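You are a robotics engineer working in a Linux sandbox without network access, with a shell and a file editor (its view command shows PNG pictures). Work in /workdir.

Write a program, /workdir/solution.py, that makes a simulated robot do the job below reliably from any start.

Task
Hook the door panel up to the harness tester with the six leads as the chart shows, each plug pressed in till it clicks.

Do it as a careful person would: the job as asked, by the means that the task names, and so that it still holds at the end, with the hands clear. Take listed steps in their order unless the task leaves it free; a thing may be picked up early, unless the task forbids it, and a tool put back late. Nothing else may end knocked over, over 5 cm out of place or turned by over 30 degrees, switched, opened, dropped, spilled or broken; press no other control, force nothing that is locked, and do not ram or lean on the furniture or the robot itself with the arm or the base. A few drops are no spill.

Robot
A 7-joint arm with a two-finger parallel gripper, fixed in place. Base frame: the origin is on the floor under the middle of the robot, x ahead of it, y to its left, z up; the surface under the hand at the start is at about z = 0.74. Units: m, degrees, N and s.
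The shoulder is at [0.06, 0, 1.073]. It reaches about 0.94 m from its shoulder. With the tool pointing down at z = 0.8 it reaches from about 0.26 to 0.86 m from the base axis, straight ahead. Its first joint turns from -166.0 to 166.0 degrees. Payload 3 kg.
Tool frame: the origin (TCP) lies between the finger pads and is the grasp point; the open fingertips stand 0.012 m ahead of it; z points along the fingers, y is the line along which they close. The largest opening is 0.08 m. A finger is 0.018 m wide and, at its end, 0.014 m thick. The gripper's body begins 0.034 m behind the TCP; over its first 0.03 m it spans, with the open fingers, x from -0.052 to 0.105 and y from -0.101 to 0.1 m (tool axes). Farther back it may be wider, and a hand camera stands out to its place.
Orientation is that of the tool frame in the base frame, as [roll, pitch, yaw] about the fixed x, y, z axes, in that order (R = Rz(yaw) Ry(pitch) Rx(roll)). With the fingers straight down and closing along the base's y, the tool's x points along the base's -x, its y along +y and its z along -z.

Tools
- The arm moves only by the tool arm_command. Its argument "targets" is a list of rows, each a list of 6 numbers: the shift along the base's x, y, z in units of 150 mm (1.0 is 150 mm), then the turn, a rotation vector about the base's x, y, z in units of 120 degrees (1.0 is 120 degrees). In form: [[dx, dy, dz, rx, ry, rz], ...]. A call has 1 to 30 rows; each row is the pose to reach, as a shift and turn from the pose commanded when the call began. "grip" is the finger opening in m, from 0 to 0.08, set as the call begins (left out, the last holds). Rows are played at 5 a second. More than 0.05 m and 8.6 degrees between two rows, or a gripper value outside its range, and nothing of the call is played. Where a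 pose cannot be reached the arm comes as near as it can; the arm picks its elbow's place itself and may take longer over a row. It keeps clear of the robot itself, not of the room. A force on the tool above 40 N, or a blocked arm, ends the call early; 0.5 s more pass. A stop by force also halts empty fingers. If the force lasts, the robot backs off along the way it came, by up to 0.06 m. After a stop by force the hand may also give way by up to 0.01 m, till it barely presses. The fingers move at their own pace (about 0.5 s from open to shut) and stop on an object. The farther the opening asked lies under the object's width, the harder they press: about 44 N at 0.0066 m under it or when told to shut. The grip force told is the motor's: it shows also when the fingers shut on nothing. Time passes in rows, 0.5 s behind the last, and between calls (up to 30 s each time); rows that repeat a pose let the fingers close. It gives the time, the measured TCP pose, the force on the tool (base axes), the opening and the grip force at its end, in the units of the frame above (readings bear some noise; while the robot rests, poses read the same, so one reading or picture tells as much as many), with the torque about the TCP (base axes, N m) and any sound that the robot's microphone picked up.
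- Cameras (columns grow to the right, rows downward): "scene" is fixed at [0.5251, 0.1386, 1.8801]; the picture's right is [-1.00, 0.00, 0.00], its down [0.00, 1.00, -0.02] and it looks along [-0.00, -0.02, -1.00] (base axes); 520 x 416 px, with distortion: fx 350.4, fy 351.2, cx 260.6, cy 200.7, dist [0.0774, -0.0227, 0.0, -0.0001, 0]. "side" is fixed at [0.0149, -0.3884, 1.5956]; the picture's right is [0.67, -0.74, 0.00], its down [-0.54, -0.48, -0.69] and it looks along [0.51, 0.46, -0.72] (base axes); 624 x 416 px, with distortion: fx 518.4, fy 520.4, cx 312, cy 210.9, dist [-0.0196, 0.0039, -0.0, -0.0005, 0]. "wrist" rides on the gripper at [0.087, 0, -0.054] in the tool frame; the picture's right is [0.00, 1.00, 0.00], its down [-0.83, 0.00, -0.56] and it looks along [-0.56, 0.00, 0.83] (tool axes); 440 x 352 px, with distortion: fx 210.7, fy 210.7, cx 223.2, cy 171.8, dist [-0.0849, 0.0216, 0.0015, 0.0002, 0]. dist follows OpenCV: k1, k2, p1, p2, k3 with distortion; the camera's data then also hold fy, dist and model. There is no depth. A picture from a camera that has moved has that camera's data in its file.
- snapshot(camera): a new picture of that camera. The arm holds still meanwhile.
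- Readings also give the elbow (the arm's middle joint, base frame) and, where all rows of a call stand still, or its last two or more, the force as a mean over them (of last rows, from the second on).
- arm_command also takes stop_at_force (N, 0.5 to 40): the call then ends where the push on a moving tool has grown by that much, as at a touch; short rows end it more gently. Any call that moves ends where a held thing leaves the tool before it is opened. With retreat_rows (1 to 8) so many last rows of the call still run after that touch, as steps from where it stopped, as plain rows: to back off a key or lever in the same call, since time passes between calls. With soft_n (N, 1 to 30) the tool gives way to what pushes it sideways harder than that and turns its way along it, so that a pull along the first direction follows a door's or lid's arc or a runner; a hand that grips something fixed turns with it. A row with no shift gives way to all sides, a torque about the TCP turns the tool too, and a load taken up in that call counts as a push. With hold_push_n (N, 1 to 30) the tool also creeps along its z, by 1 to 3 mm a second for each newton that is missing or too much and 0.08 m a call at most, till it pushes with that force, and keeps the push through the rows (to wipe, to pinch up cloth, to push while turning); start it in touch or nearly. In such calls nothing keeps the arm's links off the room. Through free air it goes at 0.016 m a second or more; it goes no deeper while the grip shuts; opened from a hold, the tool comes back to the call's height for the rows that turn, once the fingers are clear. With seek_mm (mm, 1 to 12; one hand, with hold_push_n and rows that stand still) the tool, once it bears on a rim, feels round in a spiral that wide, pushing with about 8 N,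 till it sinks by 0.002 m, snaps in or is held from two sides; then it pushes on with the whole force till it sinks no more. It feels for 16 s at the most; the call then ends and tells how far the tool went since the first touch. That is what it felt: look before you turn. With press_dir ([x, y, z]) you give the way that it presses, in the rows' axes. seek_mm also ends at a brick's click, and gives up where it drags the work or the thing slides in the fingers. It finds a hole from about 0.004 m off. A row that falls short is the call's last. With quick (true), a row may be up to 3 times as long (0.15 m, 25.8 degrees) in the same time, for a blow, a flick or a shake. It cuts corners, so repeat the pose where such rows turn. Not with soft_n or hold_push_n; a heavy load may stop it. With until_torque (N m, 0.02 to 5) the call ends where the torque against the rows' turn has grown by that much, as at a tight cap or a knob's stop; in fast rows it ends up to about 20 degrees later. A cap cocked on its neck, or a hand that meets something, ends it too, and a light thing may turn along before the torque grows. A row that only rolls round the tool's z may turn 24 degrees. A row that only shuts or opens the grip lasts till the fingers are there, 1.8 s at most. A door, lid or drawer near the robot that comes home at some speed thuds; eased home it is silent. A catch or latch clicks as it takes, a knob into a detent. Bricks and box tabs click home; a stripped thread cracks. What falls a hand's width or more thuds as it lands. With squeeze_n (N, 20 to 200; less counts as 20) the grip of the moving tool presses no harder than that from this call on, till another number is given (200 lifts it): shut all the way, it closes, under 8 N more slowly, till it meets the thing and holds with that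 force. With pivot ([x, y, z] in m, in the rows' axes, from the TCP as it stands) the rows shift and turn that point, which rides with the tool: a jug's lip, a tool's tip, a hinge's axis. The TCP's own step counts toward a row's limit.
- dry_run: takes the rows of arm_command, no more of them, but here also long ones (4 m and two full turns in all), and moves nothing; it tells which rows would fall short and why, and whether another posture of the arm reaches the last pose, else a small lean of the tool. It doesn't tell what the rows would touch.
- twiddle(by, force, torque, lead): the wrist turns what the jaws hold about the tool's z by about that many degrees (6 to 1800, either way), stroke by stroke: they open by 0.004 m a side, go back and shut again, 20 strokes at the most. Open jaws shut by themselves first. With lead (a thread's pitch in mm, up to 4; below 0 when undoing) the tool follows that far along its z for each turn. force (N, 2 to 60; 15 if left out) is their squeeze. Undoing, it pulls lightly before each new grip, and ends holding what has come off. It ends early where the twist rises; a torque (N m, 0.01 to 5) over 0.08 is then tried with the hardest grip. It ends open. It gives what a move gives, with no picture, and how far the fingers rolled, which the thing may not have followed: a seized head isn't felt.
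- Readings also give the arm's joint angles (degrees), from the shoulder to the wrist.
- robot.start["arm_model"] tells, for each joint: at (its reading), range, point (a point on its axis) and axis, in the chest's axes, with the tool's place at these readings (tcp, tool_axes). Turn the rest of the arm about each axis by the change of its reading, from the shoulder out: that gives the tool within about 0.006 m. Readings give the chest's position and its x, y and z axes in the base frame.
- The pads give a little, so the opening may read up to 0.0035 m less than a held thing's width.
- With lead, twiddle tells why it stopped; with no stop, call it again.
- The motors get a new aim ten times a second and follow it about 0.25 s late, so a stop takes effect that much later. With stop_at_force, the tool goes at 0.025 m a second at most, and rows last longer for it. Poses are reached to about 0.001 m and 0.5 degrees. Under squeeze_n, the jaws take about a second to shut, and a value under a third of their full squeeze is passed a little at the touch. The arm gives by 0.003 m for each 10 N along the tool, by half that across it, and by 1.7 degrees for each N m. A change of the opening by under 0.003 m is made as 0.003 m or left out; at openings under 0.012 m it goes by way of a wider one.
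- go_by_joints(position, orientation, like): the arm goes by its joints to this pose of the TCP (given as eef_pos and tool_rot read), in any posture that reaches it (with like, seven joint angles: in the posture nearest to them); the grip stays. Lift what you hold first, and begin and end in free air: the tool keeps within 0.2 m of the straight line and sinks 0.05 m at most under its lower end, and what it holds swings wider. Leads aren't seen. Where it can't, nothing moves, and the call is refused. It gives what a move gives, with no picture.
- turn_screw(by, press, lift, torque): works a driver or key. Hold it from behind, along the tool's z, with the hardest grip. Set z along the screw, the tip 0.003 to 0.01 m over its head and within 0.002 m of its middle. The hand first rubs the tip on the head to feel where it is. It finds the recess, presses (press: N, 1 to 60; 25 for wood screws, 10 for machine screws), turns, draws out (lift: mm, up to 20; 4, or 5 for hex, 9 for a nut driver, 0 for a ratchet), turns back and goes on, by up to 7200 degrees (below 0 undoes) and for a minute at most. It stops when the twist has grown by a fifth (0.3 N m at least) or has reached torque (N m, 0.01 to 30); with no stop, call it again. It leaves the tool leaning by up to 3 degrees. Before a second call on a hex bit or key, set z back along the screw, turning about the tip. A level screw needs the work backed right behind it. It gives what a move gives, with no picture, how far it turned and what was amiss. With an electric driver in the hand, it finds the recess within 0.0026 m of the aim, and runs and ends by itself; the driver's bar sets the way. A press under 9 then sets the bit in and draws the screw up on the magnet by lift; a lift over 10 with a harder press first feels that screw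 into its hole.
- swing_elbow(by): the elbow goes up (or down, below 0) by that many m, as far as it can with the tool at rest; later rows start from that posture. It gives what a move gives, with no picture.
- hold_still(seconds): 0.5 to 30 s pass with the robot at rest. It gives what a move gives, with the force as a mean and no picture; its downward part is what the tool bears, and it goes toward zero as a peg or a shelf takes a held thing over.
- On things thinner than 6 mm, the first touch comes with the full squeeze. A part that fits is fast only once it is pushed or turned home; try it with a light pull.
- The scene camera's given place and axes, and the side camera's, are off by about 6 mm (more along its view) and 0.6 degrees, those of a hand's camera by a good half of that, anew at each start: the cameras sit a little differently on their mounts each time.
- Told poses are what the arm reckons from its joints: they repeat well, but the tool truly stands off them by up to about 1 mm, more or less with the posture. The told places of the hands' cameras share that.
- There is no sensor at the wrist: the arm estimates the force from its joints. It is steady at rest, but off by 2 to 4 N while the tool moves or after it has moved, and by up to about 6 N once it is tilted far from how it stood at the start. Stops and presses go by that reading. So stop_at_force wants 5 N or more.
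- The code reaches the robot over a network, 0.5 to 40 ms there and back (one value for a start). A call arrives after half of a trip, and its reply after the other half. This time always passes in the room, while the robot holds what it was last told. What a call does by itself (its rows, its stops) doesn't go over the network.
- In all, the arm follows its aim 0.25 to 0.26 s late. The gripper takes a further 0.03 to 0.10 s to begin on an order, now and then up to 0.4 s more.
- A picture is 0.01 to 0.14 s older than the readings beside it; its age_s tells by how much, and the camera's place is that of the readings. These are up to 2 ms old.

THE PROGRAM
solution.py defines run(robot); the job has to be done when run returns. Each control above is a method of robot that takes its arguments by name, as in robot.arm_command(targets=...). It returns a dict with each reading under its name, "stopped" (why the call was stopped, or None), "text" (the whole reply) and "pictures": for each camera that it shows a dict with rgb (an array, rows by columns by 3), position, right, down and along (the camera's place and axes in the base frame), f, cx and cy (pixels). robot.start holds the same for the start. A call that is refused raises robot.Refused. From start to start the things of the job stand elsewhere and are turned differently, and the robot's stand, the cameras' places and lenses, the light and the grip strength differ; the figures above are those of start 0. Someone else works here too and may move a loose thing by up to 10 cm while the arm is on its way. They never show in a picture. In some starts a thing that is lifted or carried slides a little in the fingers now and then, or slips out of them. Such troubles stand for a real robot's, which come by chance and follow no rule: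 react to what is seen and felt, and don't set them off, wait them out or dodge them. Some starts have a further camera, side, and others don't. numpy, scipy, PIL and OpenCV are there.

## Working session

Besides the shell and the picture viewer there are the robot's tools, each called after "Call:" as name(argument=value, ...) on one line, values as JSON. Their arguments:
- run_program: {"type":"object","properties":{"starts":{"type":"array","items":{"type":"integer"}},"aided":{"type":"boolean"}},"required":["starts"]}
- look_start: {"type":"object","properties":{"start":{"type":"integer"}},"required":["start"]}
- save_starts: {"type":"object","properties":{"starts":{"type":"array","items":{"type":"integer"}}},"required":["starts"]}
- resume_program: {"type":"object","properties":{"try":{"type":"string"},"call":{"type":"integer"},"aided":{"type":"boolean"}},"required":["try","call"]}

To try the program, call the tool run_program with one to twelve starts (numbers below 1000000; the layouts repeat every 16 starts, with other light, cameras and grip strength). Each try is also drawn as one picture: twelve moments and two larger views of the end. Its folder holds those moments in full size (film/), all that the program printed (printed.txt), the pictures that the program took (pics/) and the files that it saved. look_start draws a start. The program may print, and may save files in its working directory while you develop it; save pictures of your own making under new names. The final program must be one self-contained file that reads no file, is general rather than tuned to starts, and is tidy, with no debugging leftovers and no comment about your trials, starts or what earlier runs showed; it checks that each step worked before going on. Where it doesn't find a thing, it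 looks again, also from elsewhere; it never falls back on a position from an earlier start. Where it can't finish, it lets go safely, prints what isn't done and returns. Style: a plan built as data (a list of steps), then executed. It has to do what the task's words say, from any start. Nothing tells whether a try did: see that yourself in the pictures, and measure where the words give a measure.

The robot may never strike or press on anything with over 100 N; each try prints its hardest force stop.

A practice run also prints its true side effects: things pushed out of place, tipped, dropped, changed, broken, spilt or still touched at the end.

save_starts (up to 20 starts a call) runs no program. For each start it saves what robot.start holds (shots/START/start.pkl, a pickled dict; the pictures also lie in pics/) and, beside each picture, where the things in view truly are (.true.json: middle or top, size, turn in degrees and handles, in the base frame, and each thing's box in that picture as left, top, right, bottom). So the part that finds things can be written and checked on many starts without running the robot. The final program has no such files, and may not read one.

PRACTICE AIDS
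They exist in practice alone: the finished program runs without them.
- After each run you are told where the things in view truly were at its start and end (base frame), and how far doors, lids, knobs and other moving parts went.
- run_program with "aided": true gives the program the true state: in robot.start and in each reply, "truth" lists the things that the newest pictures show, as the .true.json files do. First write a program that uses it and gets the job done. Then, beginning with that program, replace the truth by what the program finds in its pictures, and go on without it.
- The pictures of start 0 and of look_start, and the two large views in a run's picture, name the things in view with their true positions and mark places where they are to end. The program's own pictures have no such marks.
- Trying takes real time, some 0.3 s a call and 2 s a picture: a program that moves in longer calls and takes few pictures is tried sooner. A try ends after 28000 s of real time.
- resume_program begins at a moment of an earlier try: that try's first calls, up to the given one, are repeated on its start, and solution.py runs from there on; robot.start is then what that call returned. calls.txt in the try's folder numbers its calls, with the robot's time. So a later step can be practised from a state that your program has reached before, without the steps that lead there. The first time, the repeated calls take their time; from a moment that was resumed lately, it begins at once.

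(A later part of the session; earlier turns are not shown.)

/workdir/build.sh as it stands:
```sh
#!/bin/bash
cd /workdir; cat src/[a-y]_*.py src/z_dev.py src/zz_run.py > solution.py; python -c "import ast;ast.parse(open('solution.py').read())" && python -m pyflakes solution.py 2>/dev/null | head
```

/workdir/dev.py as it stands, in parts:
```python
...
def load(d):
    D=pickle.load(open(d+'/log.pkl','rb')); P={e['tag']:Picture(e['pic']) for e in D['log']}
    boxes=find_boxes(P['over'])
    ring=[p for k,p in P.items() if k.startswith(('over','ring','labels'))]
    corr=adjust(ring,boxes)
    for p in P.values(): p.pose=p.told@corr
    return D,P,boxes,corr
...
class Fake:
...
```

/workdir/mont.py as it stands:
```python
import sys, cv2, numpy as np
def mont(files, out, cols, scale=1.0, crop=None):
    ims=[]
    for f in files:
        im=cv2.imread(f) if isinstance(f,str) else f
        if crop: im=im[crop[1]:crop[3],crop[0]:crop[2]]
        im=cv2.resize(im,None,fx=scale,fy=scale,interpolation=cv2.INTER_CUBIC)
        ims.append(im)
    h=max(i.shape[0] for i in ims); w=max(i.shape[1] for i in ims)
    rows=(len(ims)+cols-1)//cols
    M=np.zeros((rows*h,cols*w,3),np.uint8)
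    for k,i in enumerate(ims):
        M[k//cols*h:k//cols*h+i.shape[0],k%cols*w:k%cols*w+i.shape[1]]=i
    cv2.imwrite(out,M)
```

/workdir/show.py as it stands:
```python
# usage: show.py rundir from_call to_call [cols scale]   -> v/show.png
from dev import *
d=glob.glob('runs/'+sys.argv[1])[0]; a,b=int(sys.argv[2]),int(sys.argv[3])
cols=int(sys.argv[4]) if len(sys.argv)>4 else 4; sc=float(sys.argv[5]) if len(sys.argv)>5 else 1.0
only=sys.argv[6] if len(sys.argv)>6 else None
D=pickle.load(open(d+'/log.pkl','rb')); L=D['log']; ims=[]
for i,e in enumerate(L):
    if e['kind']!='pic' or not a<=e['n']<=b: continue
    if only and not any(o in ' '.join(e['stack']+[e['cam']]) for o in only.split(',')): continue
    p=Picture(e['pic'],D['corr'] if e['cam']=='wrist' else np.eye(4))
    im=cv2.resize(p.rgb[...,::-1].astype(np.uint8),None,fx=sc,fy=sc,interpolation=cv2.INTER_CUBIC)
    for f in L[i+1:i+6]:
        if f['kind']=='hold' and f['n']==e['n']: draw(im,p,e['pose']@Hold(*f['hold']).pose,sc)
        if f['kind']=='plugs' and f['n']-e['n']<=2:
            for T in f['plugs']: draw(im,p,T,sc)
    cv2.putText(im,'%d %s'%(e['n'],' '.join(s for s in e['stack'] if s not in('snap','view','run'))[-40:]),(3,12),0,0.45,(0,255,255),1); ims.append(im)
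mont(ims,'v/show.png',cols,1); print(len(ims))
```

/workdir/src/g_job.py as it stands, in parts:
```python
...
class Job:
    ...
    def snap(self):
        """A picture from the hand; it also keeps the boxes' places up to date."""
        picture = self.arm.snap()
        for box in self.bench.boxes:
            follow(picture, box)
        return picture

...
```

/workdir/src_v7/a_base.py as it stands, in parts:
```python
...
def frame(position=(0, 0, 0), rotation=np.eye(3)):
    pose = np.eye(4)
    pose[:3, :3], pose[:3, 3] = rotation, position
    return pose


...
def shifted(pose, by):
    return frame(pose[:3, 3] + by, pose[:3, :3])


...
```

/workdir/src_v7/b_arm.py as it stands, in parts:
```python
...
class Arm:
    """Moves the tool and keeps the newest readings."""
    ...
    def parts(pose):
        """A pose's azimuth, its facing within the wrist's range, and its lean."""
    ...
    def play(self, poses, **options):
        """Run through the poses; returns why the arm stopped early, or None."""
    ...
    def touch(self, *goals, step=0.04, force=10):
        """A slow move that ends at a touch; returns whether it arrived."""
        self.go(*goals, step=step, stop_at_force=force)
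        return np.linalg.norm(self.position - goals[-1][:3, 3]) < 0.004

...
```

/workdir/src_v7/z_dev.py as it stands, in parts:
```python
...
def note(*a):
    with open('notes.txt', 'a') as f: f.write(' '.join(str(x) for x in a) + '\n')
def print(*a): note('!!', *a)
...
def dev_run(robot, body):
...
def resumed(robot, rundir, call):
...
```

View /workdir/v/f.png

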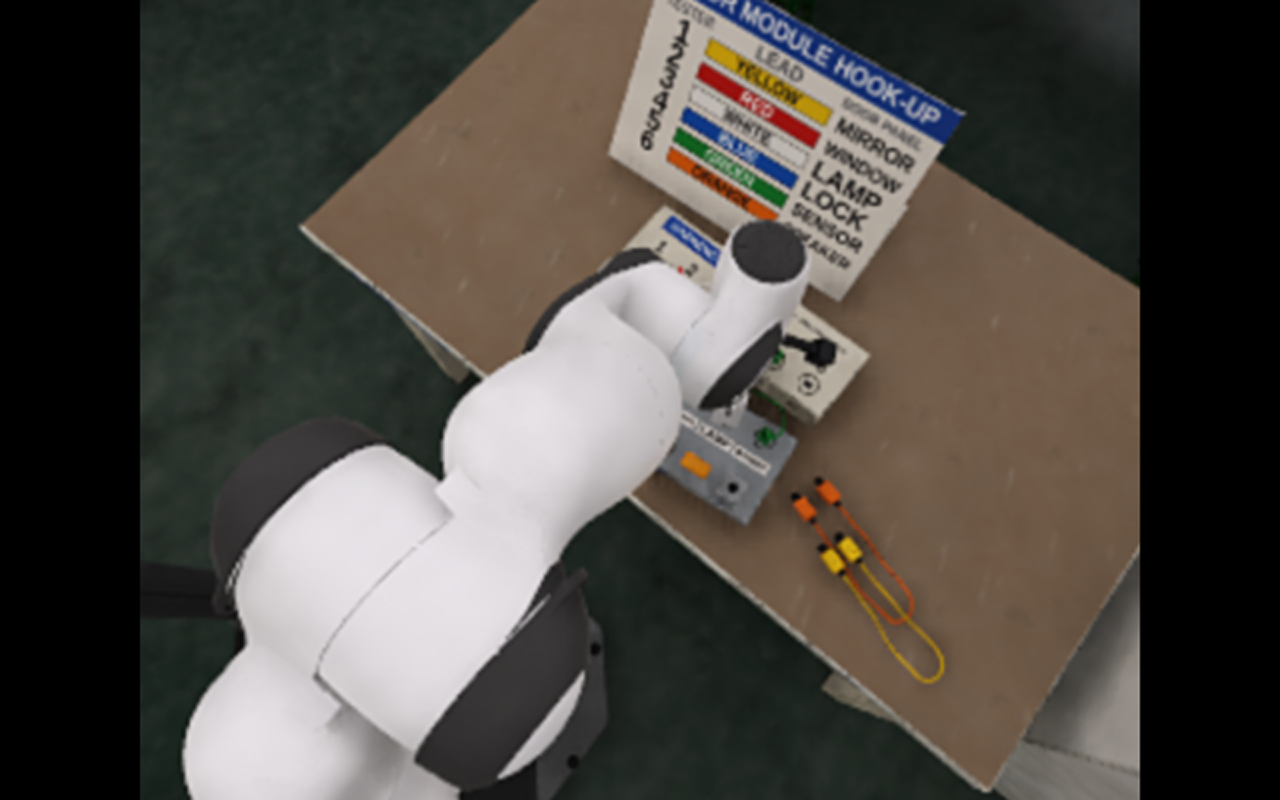

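```bash
cd /workdir; cat > src/zz_run.py <<'E'
def probe(robot):
    job = resumed(robot, '055_start71', 298); arm = job.arm
    for cam in ('scene', 'side', 'wrist'): arm.snap(cam)
    p = arm.pose
    arm.touch(shifted(p, -Z * 0.02))
    arm.play([arm.pose] * 3, grip=0.08)
    for cam in ('scene', 'side', 'wrist'): arm.snap(cam)
    note('opened', arm.touch(shifted(p, Z * 0.1), force=8), arm.position)
def run(robot): dev_run(robot, probe)
E
./build.sh
```

```text
(no output)
```

Call:
resume_program(try="055_start71", call=298)

```text
start 71: the program ran to its end; ended at 644 s after 10 calls; force stops 0; side effects: none; picture: runs/056_start71/film.png
truly, at the start (base frame, m): red lead middle [0.064, 0.615, 0.743]; red plug middle [0.168, 0.572, 0.747], turned 132.0 degrees; red plug middle [0.176, 0.612, 0.747], turned -143.0 degrees; green lead middle [0.192, 0.619, 0.743]; green plug middle [0.196, 0.508, 0.747], turned 80.0 degrees; green plug middle [0.227, 0.534, 0.747], turned -162.0 degrees; white lead middle [0.212, 0.743, 0.743]; white plug middle [0.283, 0.656, 0.747], turned -114.0 degrees; white plug middle [0.309, 0.687, 0.747], turned 1.0 degrees; yellow lead middle [0.635, 0.056, 0.744]; yellow plug middle [0.567, 0.145, 0.747], turned 40.0 degrees; yellow plug middle [0.592, 0.158, 0.747], turned -39.0 degrees; orange lead middle [0.615, 0.128, 0.743]; orange plug middle [0.543, 0.215, 0.747], turned 111.0 degrees; orange plug middle [0.578, 0.233, 0.747], turned 155.0 degrees; blue lead middle [0.818, 0.302, 0.743]
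truly, at the end (base frame, m): red lead middle [0.329, 0.492, 0.877]; red plug middle [0.409, 0.527, 0.809], turned -137.0 degrees; red plug middle [0.286, 0.482, 0.783], turned 50.0 degrees; green lead middle [0.518, 0.347, 0.824]; green plug middle [0.526, 0.407, 0.809], turned -136.0 degrees; green plug middle [0.501, 0.304, 0.783], turned 52.0 degrees; white lead middle [0.423, 0.438, 0.812]; white plug middle [0.458, 0.34, 0.783], turned -127.0 degrees; white plug middle [0.449, 0.487, 0.809], turned -135.0 degrees; yellow lead middle [0.635, 0.056, 0.744]; yellow plug middle [0.567, 0.145, 0.747], turned 40.0 degrees; yellow plug middle [0.592, 0.158, 0.747], turned -39.0 degrees; orange lead middle [0.615, 0.128, 0.743]; orange plug middle [0.543, 0.215, 0.747], turned 111.0 degrees; orange plug middle [0.578, 0.233, 0.747], turned 155.0 degrees; blue lead middle [0.407, 0.409, 0.835]
```

```bash
cd /workdir; cat runs/056_start71/notes.txt | cut -c1-200; python show.py 056_start71 0 999 3 1.2
```

```text
opened True [0.5272 0.4053 0.9996]
END seated 7 t 644 cpu 0
6
```

View /workdir/v/show.png

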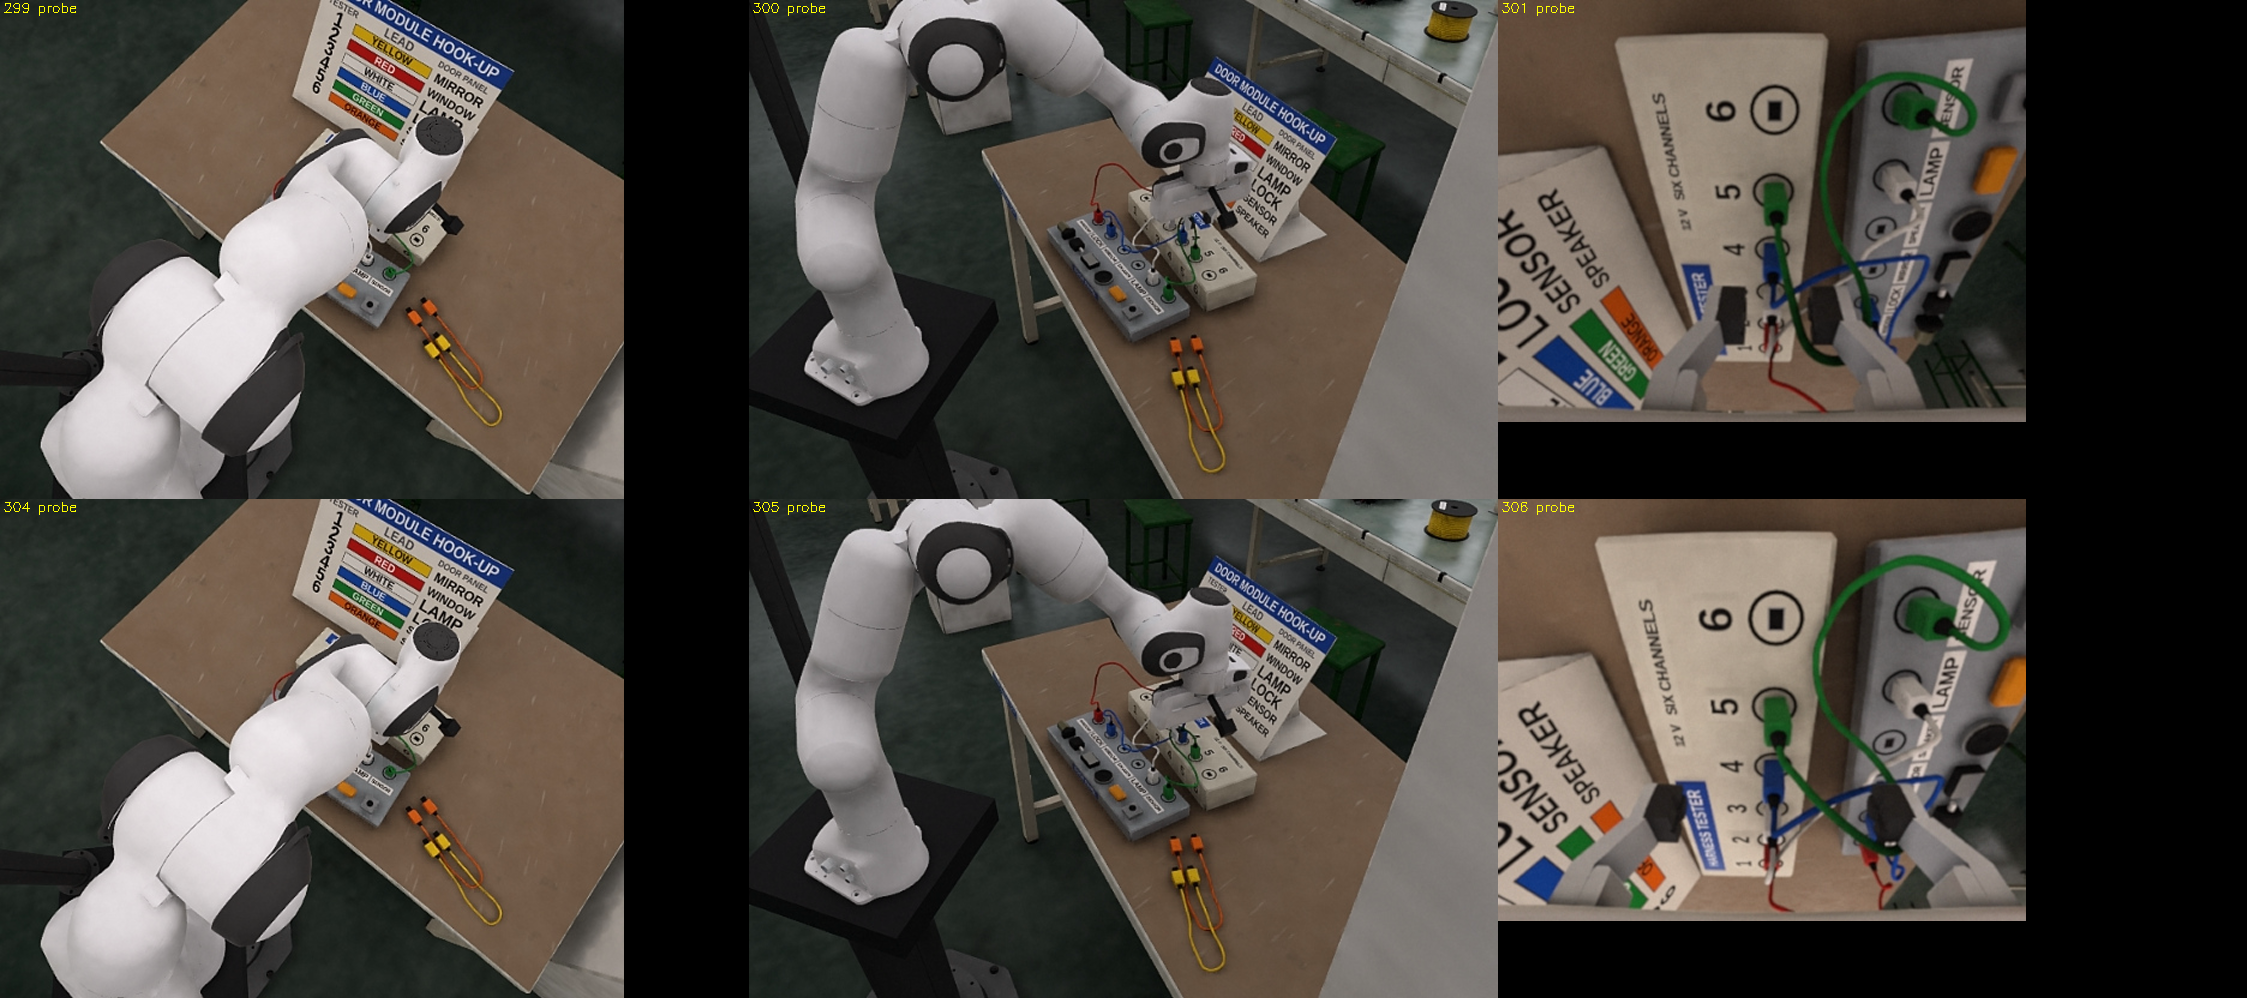

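```bash
cd /workdir; cat > src/zz_run.py <<'E'
def probe(robot):
    job = resumed(robot, '055_start71', 298); arm = job.arm
    p = arm.pose
    note('again', arm.touch(shifted(p, Z * 0.1), force=8), arm.position - p[:3, 3], arm.state['contact_force'])
    arm.snap()
    arm.touch(shifted(p, -Z * 0.02)); arm.snap()
    note('dipped', arm.touch(shifted(p, Z * 0.1), force=8), arm.position - p[:3, 3], arm.state['contact_force'])
    arm.snap()
    arm.touch(shifted(p, -Z * 0.02)); arm.play([arm.pose] * 3, grip=0.08); arm.snap()
    note('opened', arm.touch(shifted(p, Z * 0.1), force=8), arm.position - p[:3, 3], arm.state['contact_force'])
    arm.snap()
def run(robot): dev_run(robot, probe)
E
./build.sh
```

```text
(no output)
```

Call:
resume_program(try="055_start71", call=298)

```text
start 71: the program ran to its end; ended at 664 s after 12 calls; force stops 0; side effects: none; picture: runs/057_start71/film.png
truly, at the start (base frame, m): red lead middle [0.064, 0.615, 0.743]; red plug middle [0.168, 0.572, 0.747], turned 132.0 degrees; red plug middle [0.176, 0.612, 0.747], turned -143.0 degrees; green lead middle [0.192, 0.619, 0.743]; green plug middle [0.196, 0.508, 0.747], turned 80.0 degrees; green plug middle [0.227, 0.534, 0.747], turned -162.0 degrees; white lead middle [0.212, 0.743, 0.743]; white plug middle [0.283, 0.656, 0.747], turned -114.0 degrees; white plug middle [0.309, 0.687, 0.747], turned 1.0 degrees; yellow lead middle [0.635, 0.056, 0.744]; yellow plug middle [0.567, 0.145, 0.747], turned 40.0 degrees; yellow plug middle [0.592, 0.158, 0.747], turned -39.0 degrees; orange lead middle [0.615, 0.128, 0.743]; orange plug middle [0.543, 0.215, 0.747], turned 111.0 degrees; orange plug middle [0.578, 0.233, 0.747], turned 155.0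 degrees; blue lead middle [0.818, 0.302, 0.743]
truly, at the end (base frame, m): red lead middle [0.329, 0.492, 0.877]; red plug middle [0.409, 0.527, 0.809], turned -137.0 degrees; red plug middle [0.286, 0.482, 0.783], turned 50.0 degrees; green lead middle [0.528, 0.347, 0.83]; green plug middle [0.526, 0.407, 0.809], turned -135.0 degrees; green plug middle [0.501, 0.305, 0.783], turned 52.0 degrees; white lead middle [0.423, 0.438, 0.812]; white plug middle [0.458, 0.34, 0.783], turned -127.0 degrees; white plug middle [0.449, 0.487, 0.809], turned -135.0 degrees; yellow lead middle [0.635, 0.056, 0.744]; yellow plug middle [0.567, 0.145, 0.747], turned 40.0 degrees; yellow plug middle [0.592, 0.158, 0.747], turned -39.0 degrees; orange lead middle [0.615, 0.128, 0.743]; orange plug middle [0.543, 0.215, 0.747], turned 111.0 degrees; orange plug middle [0.578, 0.233, 0.747], turned 155.0 degrees; blue lead middle [0.407, 0.409, 0.835]
```

```bash
cd /workdir; cat runs/057_start71/notes.txt | cut -c1-200; python show.py 057_start71 0 999 3 1.3 wrist
```

```text
again True [ 0.0002 -0.0006  0.1007] [-1.7, -1.6, 1.7]
dipped True [ 0.0006 -0.0003  0.0996] [0.0, 0.3, -0.3]
opened True [ 0.0004 -0.0005  0.0998] [-0.2, 0.4, -2.0]
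END seated 7 t 664 cpu 0
5
```

View /workdir/v/show.png

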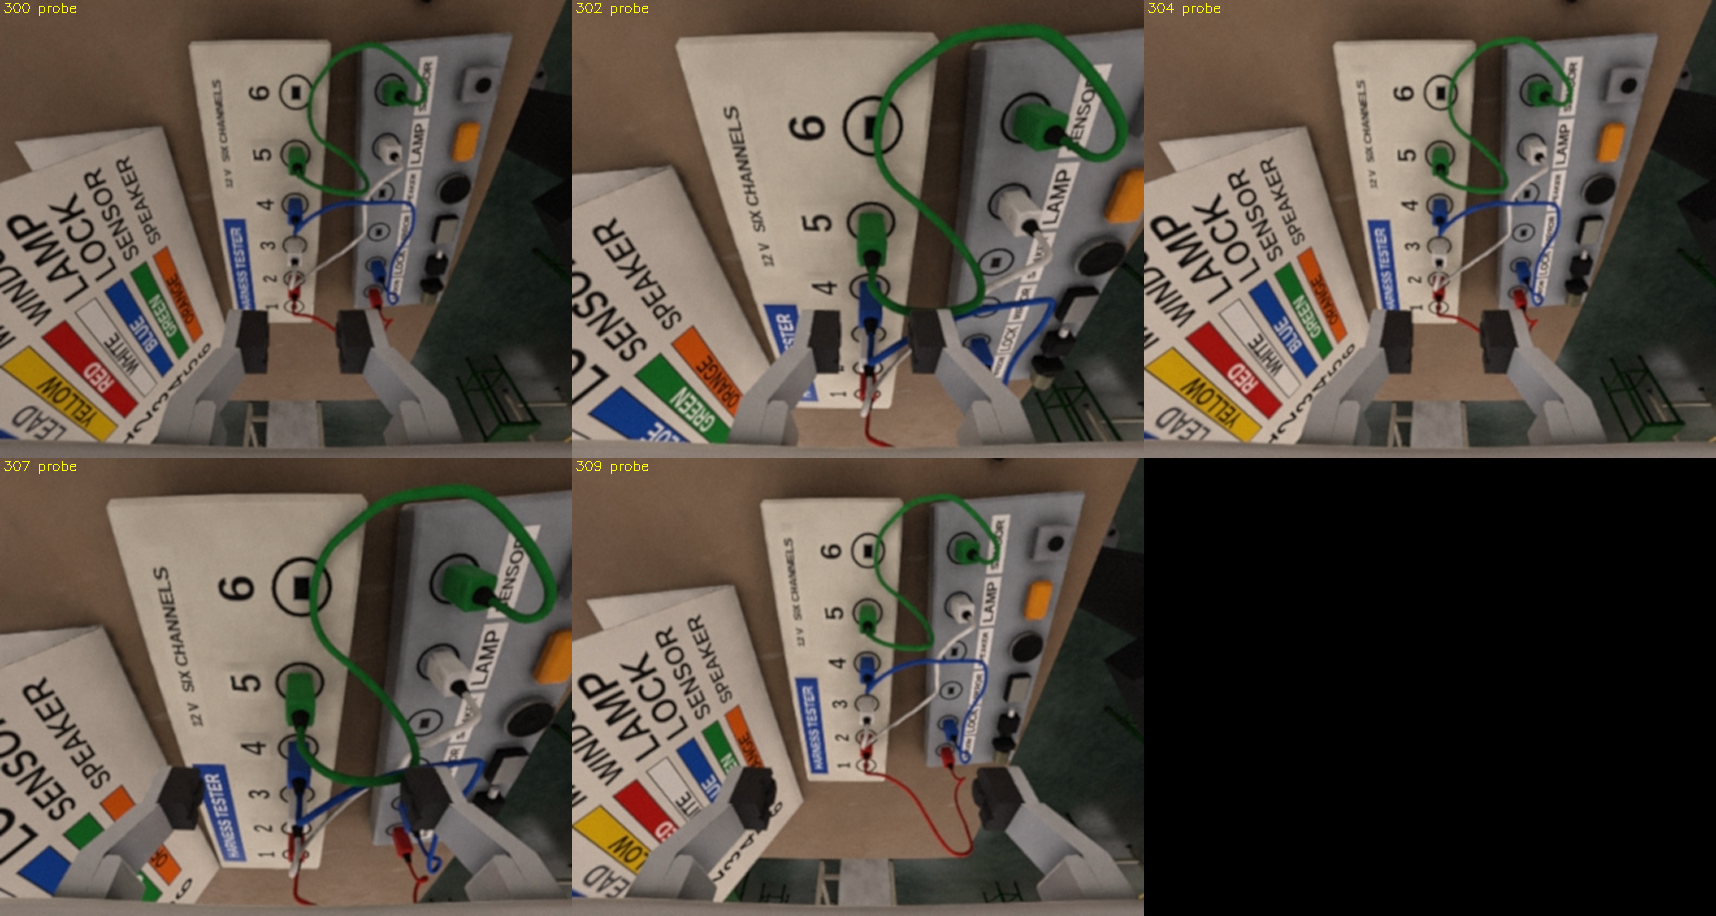

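```bash
cd /workdir; cat > src/zz_run.py <<'E'
def probe(robot):
    job = resumed(robot, '055_start71', 306); arm = job.arm
    p = arm.pose
    for cam in ('scene', 'side', 'wrist'): arm.snap(cam)
    note('again', arm.touch(shifted(p, Z * 0.07), force=8), arm.position - p[:3, 3], arm.state['contact_force'])
    arm.touch(shifted(p, -Z * 0.03)); arm.play([arm.pose] * 3, grip=0.08)
    for cam in ('scene', 'side', 'wrist'): arm.snap(cam)
    note('opened', arm.touch(shifted(p, Z * 0.07), force=8), arm.position - p[:3, 3], arm.state['contact_force'])
    for cam in ('scene', 'side', 'wrist'): arm.snap(cam)
def run(robot): dev_run(robot, probe)
E
./build.sh
```

```text
(no output)
```

Call:
resume_program(try="055_start71", call=306)

```text
start 71: the program ran to its end; ended at 685 s after 14 calls; force stops 0; side effects: none; picture: runs/058_start71/film.png
truly, at the start (base frame, m): red lead middle [0.064, 0.615, 0.743]; red plug middle [0.168, 0.572, 0.747], turned 132.0 degrees; red plug middle [0.176, 0.612, 0.747], turned -143.0 degrees; green lead middle [0.192, 0.619, 0.743]; green plug middle [0.196, 0.508, 0.747], turned 80.0 degrees; green plug middle [0.227, 0.534, 0.747], turned -162.0 degrees; white lead middle [0.212, 0.743, 0.743]; white plug middle [0.283, 0.656, 0.747], turned -114.0 degrees; white plug middle [0.309, 0.687, 0.747], turned 1.0 degrees; yellow lead middle [0.635, 0.056, 0.744]; yellow plug middle [0.567, 0.145, 0.747], turned 40.0 degrees; yellow plug middle [0.592, 0.158, 0.747], turned -39.0 degrees; orange lead middle [0.615, 0.128, 0.743]; orange plug middle [0.543, 0.215, 0.747], turned 111.0 degrees; orange plug middle [0.578, 0.233, 0.747], turned 155.0 degrees; blue lead middle [0.818, 0.302, 0.743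]
truly, at the end (base frame, m): red lead middle [0.329, 0.492, 0.877]; red plug middle [0.286, 0.482, 0.783], turned 50.0 degrees; green lead middle [0.523, 0.362, 0.88]; green plug middle [0.527, 0.406, 0.811], turned -136.0 degrees; green plug middle [0.502, 0.305, 0.783], turned 50.0 degrees; white lead middle [0.423, 0.438, 0.812]; white plug middle [0.458, 0.34, 0.783], turned -127.0 degrees; yellow lead middle [0.635, 0.056, 0.744]; yellow plug middle [0.567, 0.145, 0.747], turned 40.0 degrees; yellow plug middle [0.592, 0.158, 0.747], turned -39.0 degrees; orange lead middle [0.615, 0.128, 0.743]; orange plug middle [0.543, 0.215, 0.747], turned 111.0 degrees; orange plug middle [0.578, 0.233, 0.747], turned 155.0 degrees; blue lead middle [0.406, 0.408, 0.833]; blue plug middle [0.329, 0.446, 0.783], turned -130.0 degrees; blue plug middle [0.487, 0.447, 0.809], turned 43.0 degrees
```

```bash
cd /workdir; cat runs/058_start71/notes.txt | cut -c1-200; python show.py 058_start71 0 999 3 1.1 probe
```

```text
   call 310 probe/touch F [-2, 3, -9] stopped in row 1: the force on the tool changed by as much as was aske  []
again False [-0.003   0.0019  0.002 ] [-1.9, 3.4, -9.2]
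   call 316 probe/touch F [0, 1, -1] stopped in row 2: the force on the tool changed by as much as was aske  []
opened False [-0.0006 -0.0004  0.0226] [0.1, 1.0, -1.4]
END seated 7 t 685 cpu 0
9
```

View /workdir/v/show.png

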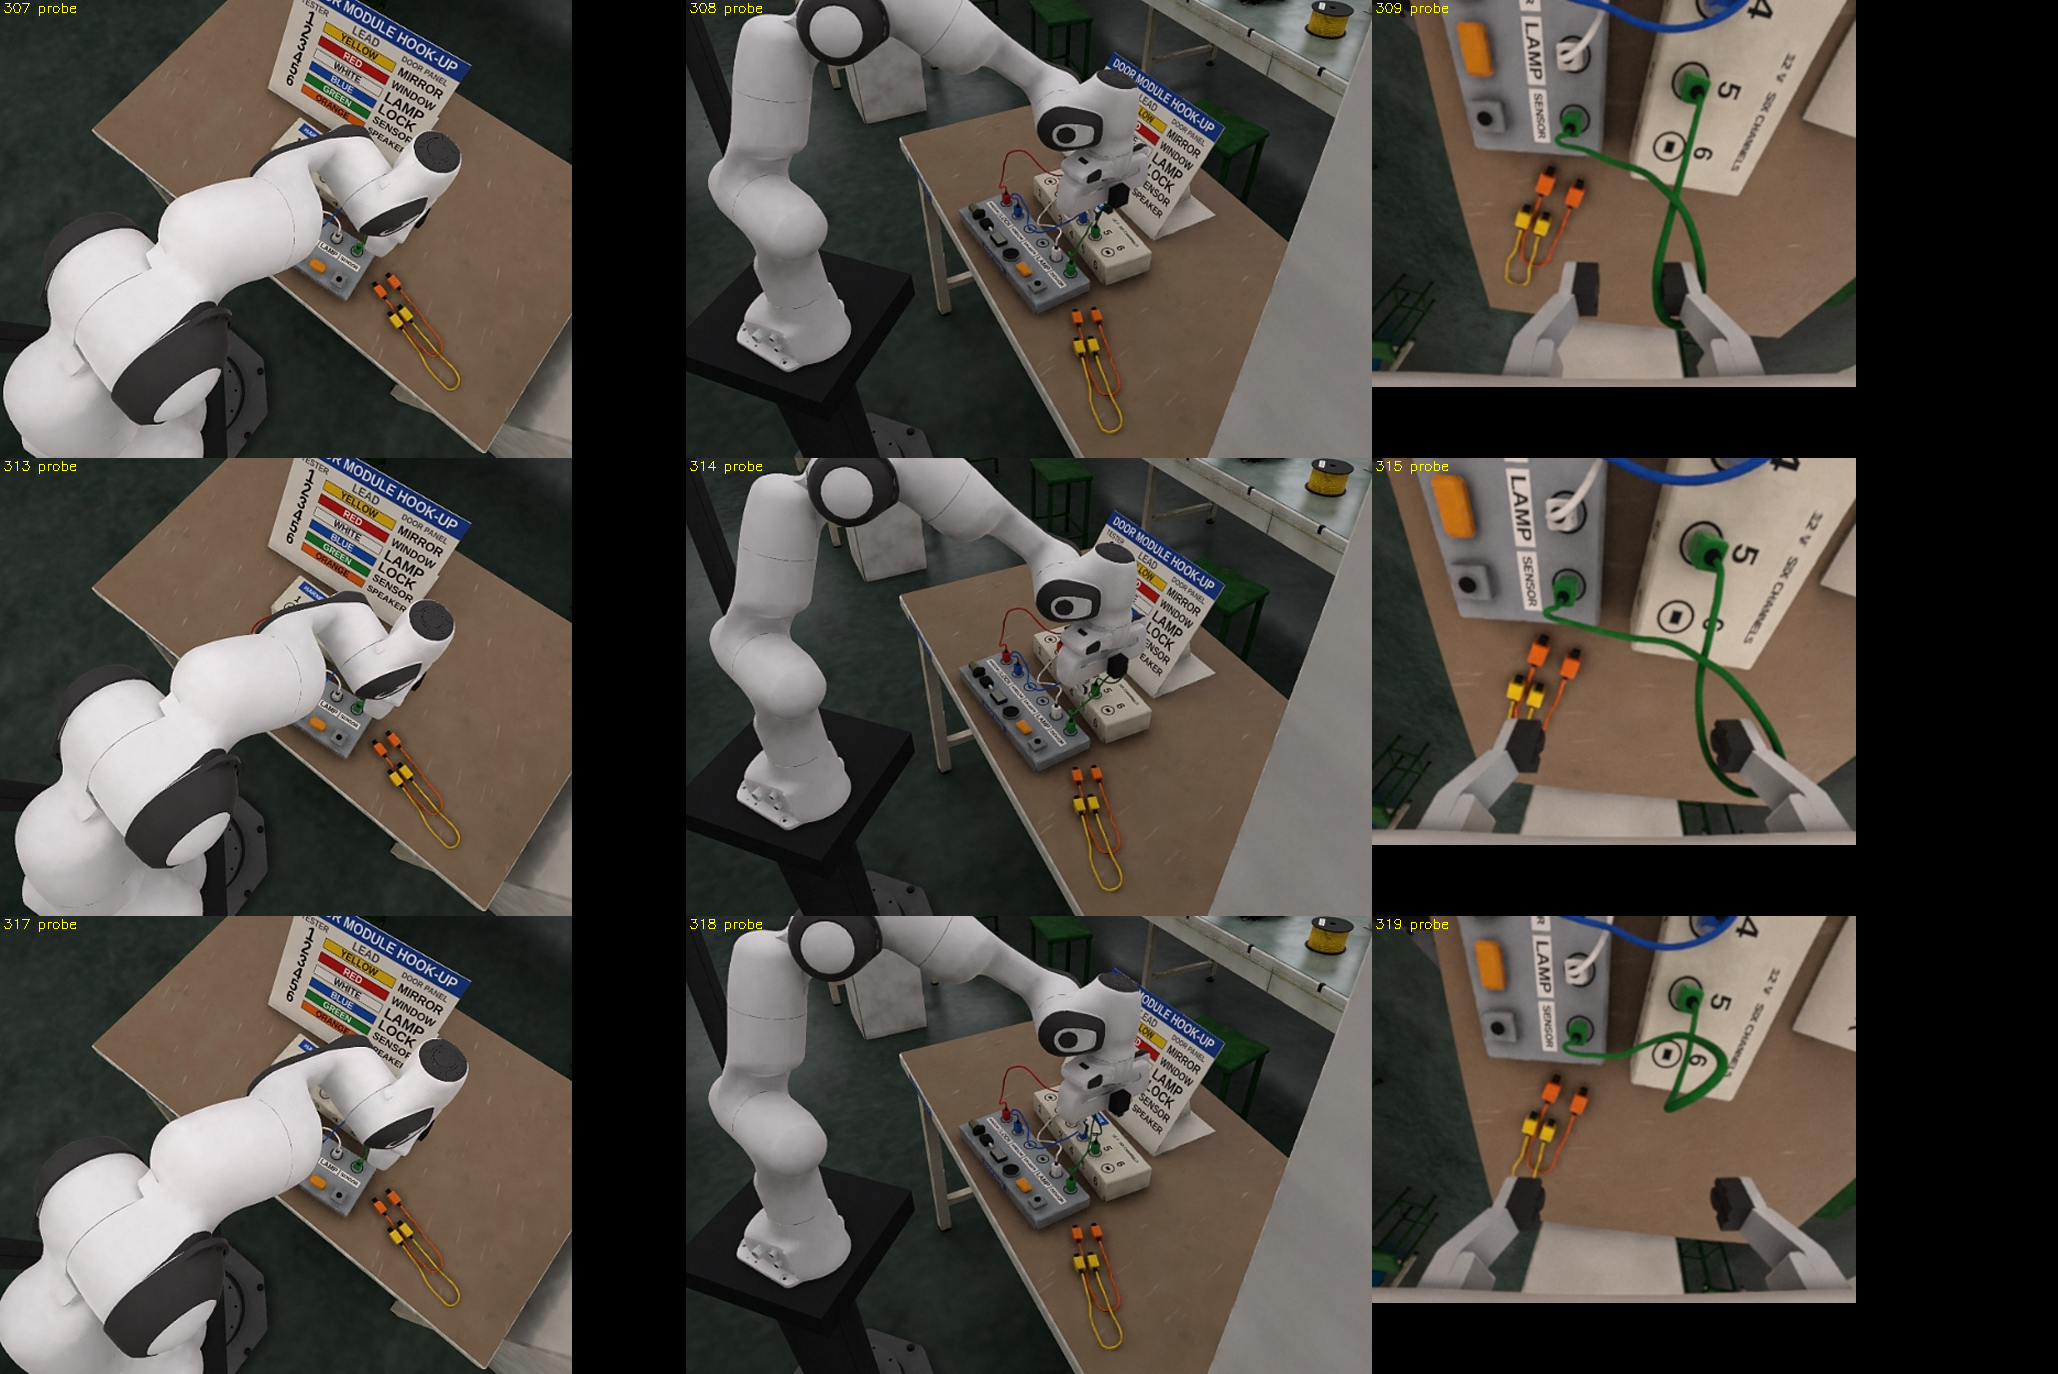

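```bash
cd /workdir; cat > t_fac.py <<'E'
from dev import *
f=Fake(); print(f.start['arm_model']['range'])
for d in sorted(glob.glob('runs/05[045]_*')):
    D=pickle.load(open(d+'/log.pkl','rb')); out=[]
    for e in D['log']:
        if e['kind']=='move':
            r=e['r']; pose=frame(r['eef_pos'],Rotation.from_euler('xyz',r['tool_rot'],degrees=True).as_matrix())
            az,fa,lean=Arm.parts(pose); off=fa-az-45
            if abs(off)>162: out.append('%d %s %.0f q7 %.0f l%.0f'%(e['n'],e['stack'][-1] if e['stack'][-1]!='touch' else e['stack'][-2],off,r['joint angles'][6],np.linalg.norm(lean)))
    if out: print(d[5:],len(out),' | '.join(out[:7]))
E
python t_fac.py
```

```text
[[-164.0, 164.0], [-99.0, 99.0], [-164.0, 164.0], [6.0, 174.0], [-164.0, 164.0], [-33.0, 179.0], [-209.0, 119.0]]
050_start40 12 190 travel 169 q7 -168 l12 | 192 come_round 171 q7 -168 l12 | 193 come_round 171 q7 -168 l12 | 194 pick 171 q7 -168 l12 | 195 pick 171 q7 -171 l12 | 416 lay_tail 169 q7 -208 l5 | 515 travel 167 q7 -167 l12
050_start41 6 523 lay_tail 167 q7 -209 l12 | 673 travel 162 q7 -187 l0 | 675 come_round 163 q7 -188 l0 | 676 come_round 163 q7 -186 l0 | 677 pick 163 q7 -186 l0 | 678 pick 163 q7 -188 l0
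050_start42 5 547 travel -172 q7 83 l20 | 549 come_round -173 q7 82 l20 | 550 come_round -174 q7 81 l20 | 551 pick -173 q7 80 l20 | 552 pick -173 q7 87 l20
050_start43 13 106 lay_tail 169 q7 -209 l12 | 475 travel -168 q7 94 l20 | 477 come_round -168 q7 92 l20 | 478 come_round -168 q7 92 l20 | 479 pick -168 q7 92 l20 | 480 pick -168 q7 96 l20 | 533 lay_tail 171 q7 -208 l7
050_start44 12 265 travel -169 q7 85 l20 | 267 come_round -170 q7 86 l20 | 268 come_round -171 q7 84 l20 | 269 pick -171 q7 84 l20 | 270 pick -171 q7 88 l20 | 310 lay_tail 164 q7 -209 l6 | 415 travel -167 q7 64 l30
050_start45 6 309 lay_tail 163 q7 -205 l6 | 426 travel -169 q7 81 l20 | 428 come_round -171 q7 82 l20 | 429 come_round -172 q7 81 l20 | 430 pick -172 q7 81 l20 | 431 pick -172 q7 87 l20
050_start46 6 187 travel -168 q7 89 l26 | 189 come_round -169 q7 88 l26 | 190 come_round -169 q7 87 l26 | 191 pick -169 q7 87 l26 | 192 pick -170 q7 92 l26 | 363 lay_tail 162 q7 -206 l7
050_start47 10 41 lay_tail 174 q7 -208 l5 | 282 come_round -163 q7 103 l16 | 283 come_round -163 q7 102 l15 | 533 lay_tail 178 q7 -209 l12 | 648 travel -175 q7 90 l30 | 650 come_round -177 q7 91 l30 | 651 come_round -177 q7 91 l30
050_start48 39 138 travel -164 q7 94 l18 | 139 travel -164 q7 95 l18 | 141 come_round -164 q7 95 l17 | 142 come_round -164 q7 94 l18 | 143 pick -164 q7 94 l17 | 144 pick -164 q7 96 l18 | 227 travel -176 q7 97 l22
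050_start49 6 261 lay_tail 165 q7 -208 l13 | 352 travel -165 q7 75 l20 | 354 come_round -165 q7 75 l20 | 355 come_round -166 q7 74 l20 | 356 pick -166 q7 74 l20 | 357 pick -166 q7 79 l20
050_start50 17 41 lay_tail 169 q7 -208 l11 | 473 travel 166 q7 -163 l12 | 475 come_round 167 q7 -161 l12 | 476 come_round 167 q7 -160 l12 | 477 pick 167 q7 -160 l12 | 478 pick 167 q7 -165 l12 | 1130 travel -172 q7 95 l20
050_start51 2 42 lay_tail 166 q7 -209 l6 | 330 lay_tail 176 q7 -209 l9
054_start52 5 250 travel -165 q7 88 l20 | 252 come_round -165 q7 87 l20 | 253 come_round -165 q7 86 l20 | 254 pick -165 q7 86 l20 | 255 pick -165 q7 90 l20
054_start53 8 41 lay_tail 168 q7 -182 l1 | 262 lay_tail 171 q7 -209 l7 | 346 travel -169 q7 84 l20 | 348 come_round -172 q7 85 l20 | 349 come_round -172 q7 84 l20 | 350 pick -172 q7 84 l20 | 351 pick -172 q7 89 l20
054_start54 8 42 lay_tail 167 q7 -209 l5 | 144 travel 177 q7 -182 l12 | 146 come_round 177 q7 -179 l12 | 147 come_round 177 q7 -178 l12 | 148 pick 177 q7 -178 l12 | 149 pick 177 q7 -183 l12 | 269 lay_tail 169 q7 -208 l8
054_start55 8 40 lay_tail 166 q7 -209 l6 | 297 lay_tail 172 q7 -209 l7 | 420 travel -164 q7 81 l20 | 422 come_round -167 q7 81 l20 | 423 come_round -167 q7 80 l20 | 424 pick -167 q7 81 l20 | 425 pick -167 q7 86 l20
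054_start56 7 243 lay_tail 169 q7 -208 l7 | 357 travel 168 q7 -166 l12 | 359 come_round 169 q7 -165 l12 | 360 come_round 169 q7 -164 l12 | 361 pick 169 q7 -164 l12 | 362 pick 169 q7 -167 l12 | 410 lay_tail 165 q7 -208 l1
054_start57 1 240 lay_tail 167 q7 -209 l8
054_start58 6 446 travel -168 q7 69 l30 | 448 come_round -169 q7 69 l30 | 449 come_round -170 q7 68 l30 | 450 pick -169 q7 68 l30 | 451 pick -169 q7 74 l30 | 491 lay_tail 163 q7 -207 l11
054_start59 7 41 lay_tail 169 q7 -209 l14 | 327 travel -174 q7 80 l32 | 329 come_round -175 q7 80 l32 | 330 come_round -177 q7 79 l32 | 331 pick -177 q7 79 l32 | 332 pick -177 q7 85 l32 | 583 lay_tail 176 q7 -209 l11
054_start60 7 239 lay_tail 164 q7 -208 l6 | 337 travel -163 q7 62 l30 | 339 come_round -166 q7 63 l30 | 340 come_round -167 q7 63 l30 | 341 pick -167 q7 63 l30 | 342 pick -167 q7 68 l30 | 441 lay_tail 163 q7 -209 l8
054_start61 10 240 travel -176 q7 88 l32 | 244 come_round 173 q7 -65 l32 | 245 come_round 174 q7 -66 l32 | 246 let_go 176 q7 -67 l32 | 247 is_out 176 q7 -67 l32 | 445 travel -176 q7 71 l30 | 447 come_round -177 q7 72 l30
054_start62 15 174 travel -164 q7 72 l25 | 176 come_round -165 q7 71 l26 | 177 come_round -165 q7 72 l25 | 178 pick -165 q7 71 l25 | 179 pick -165 q7 76 l25 | 236 travel 171 q7 -176 l12 | 238 come_round 171 q7 -175 l12
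054_start63 14 41 lay_tail 174 q7 -209 l7 | 184 travel -166 q7 88 l23 | 186 come_round -166 q7 87 l23 | 187 come_round -166 q7 87 l23 | 188 pick -166 q7 87 l23 | 189 pick -166 q7 91 l23 | 250 lay_tail 178 q7 -208 l11
055_start64 5 211 travel 167 q7 -167 l7 | 213 come_round 164 q7 -163 l8 | 214 come_round 164 q7 -162 l8 | 215 pick 164 q7 -162 l7 | 216 pick 164 q7 -165 l8
055_start65 5 405 travel -164 q7 62 l30 | 407 come_round -166 q7 62 l30 | 408 come_round -167 q7 61 l30 | 409 pick -167 q7 61 l30 | 410 pick -167 q7 66 l30
055_start66 3 42 lay_tail 169 q7 -208 l13 | 229 lay_tail 172 q7 -208 l23 | 445 lay_tail 168 q7 -209 l5
055_start67 2 41 lay_tail 166 q7 -209 l8 | 320 lay_tail 176 q7 -208 l8
055_start68 4 247 come_round -163 q7 99 l20 | 248 come_round -164 q7 99 l20 | 249 pick -164 q7 99 l20 | 250 pick -164 q7 101 l20
055_start69 5 41 lay_tail 168 q7 -184 l4 | 156 come_round 162 q7 -182 l10 | 157 come_round 162 q7 -182 l10 | 326 lay_tail 171 q7 -208 l8 | 627 lay_tail 163 q7 -207 l14
055_start70 8 41 lay_tail 167 q7 -209 l3 | 121 travel 179 q7 -178 l12 | 123 come_round 179 q7 -175 l12 | 124 come_round 178 q7 -173 l12 | 125 pick 178 q7 -173 l12 | 126 pick 178 q7 -179 l12 | 263 lay_tail 169 q7 -208 l8
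055_start71 15 231 lay_tail 172 q7 -209 l7 | 402 travel -166 q7 80 l20 | 404 come_round -167 q7 79 l20 | 405 come_round -167 q7 78 l20 | 406 pick -167 q7 78 l20 | 407 pick -167 q7 84 l20 | 408 recover -167 q7 84 l20
055_start72 13 41 lay_tail 164 q7 -207 l4 | 133 travel 170 q7 -176 l12 | 135 come_round 169 q7 -174 l12 | 136 come_round 170 q7 -172 l12 | 137 pick 170 q7 -172 l12 | 138 pick 170 q7 -177 l12 | 193 travel 172 q7 -180 l18
055_start73 1 299 lay_tail 167 q7 -208 l8
055_start74 6 407 travel -173 q7 88 l20 | 409 come_round -173 q7 87 l20 | 410 come_round -174 q7 86 l20 | 411 pick -174 q7 86 l20 | 412 pick -174 q7 91 l20 | 453 lay_tail 163 q7 -208 l19
055_start75 3 41 lay_tail 170 q7 -209 l15 | 314 lay_tail 171 q7 -209 l10 | 466 lay_tail 175 q7 -208 l7
```

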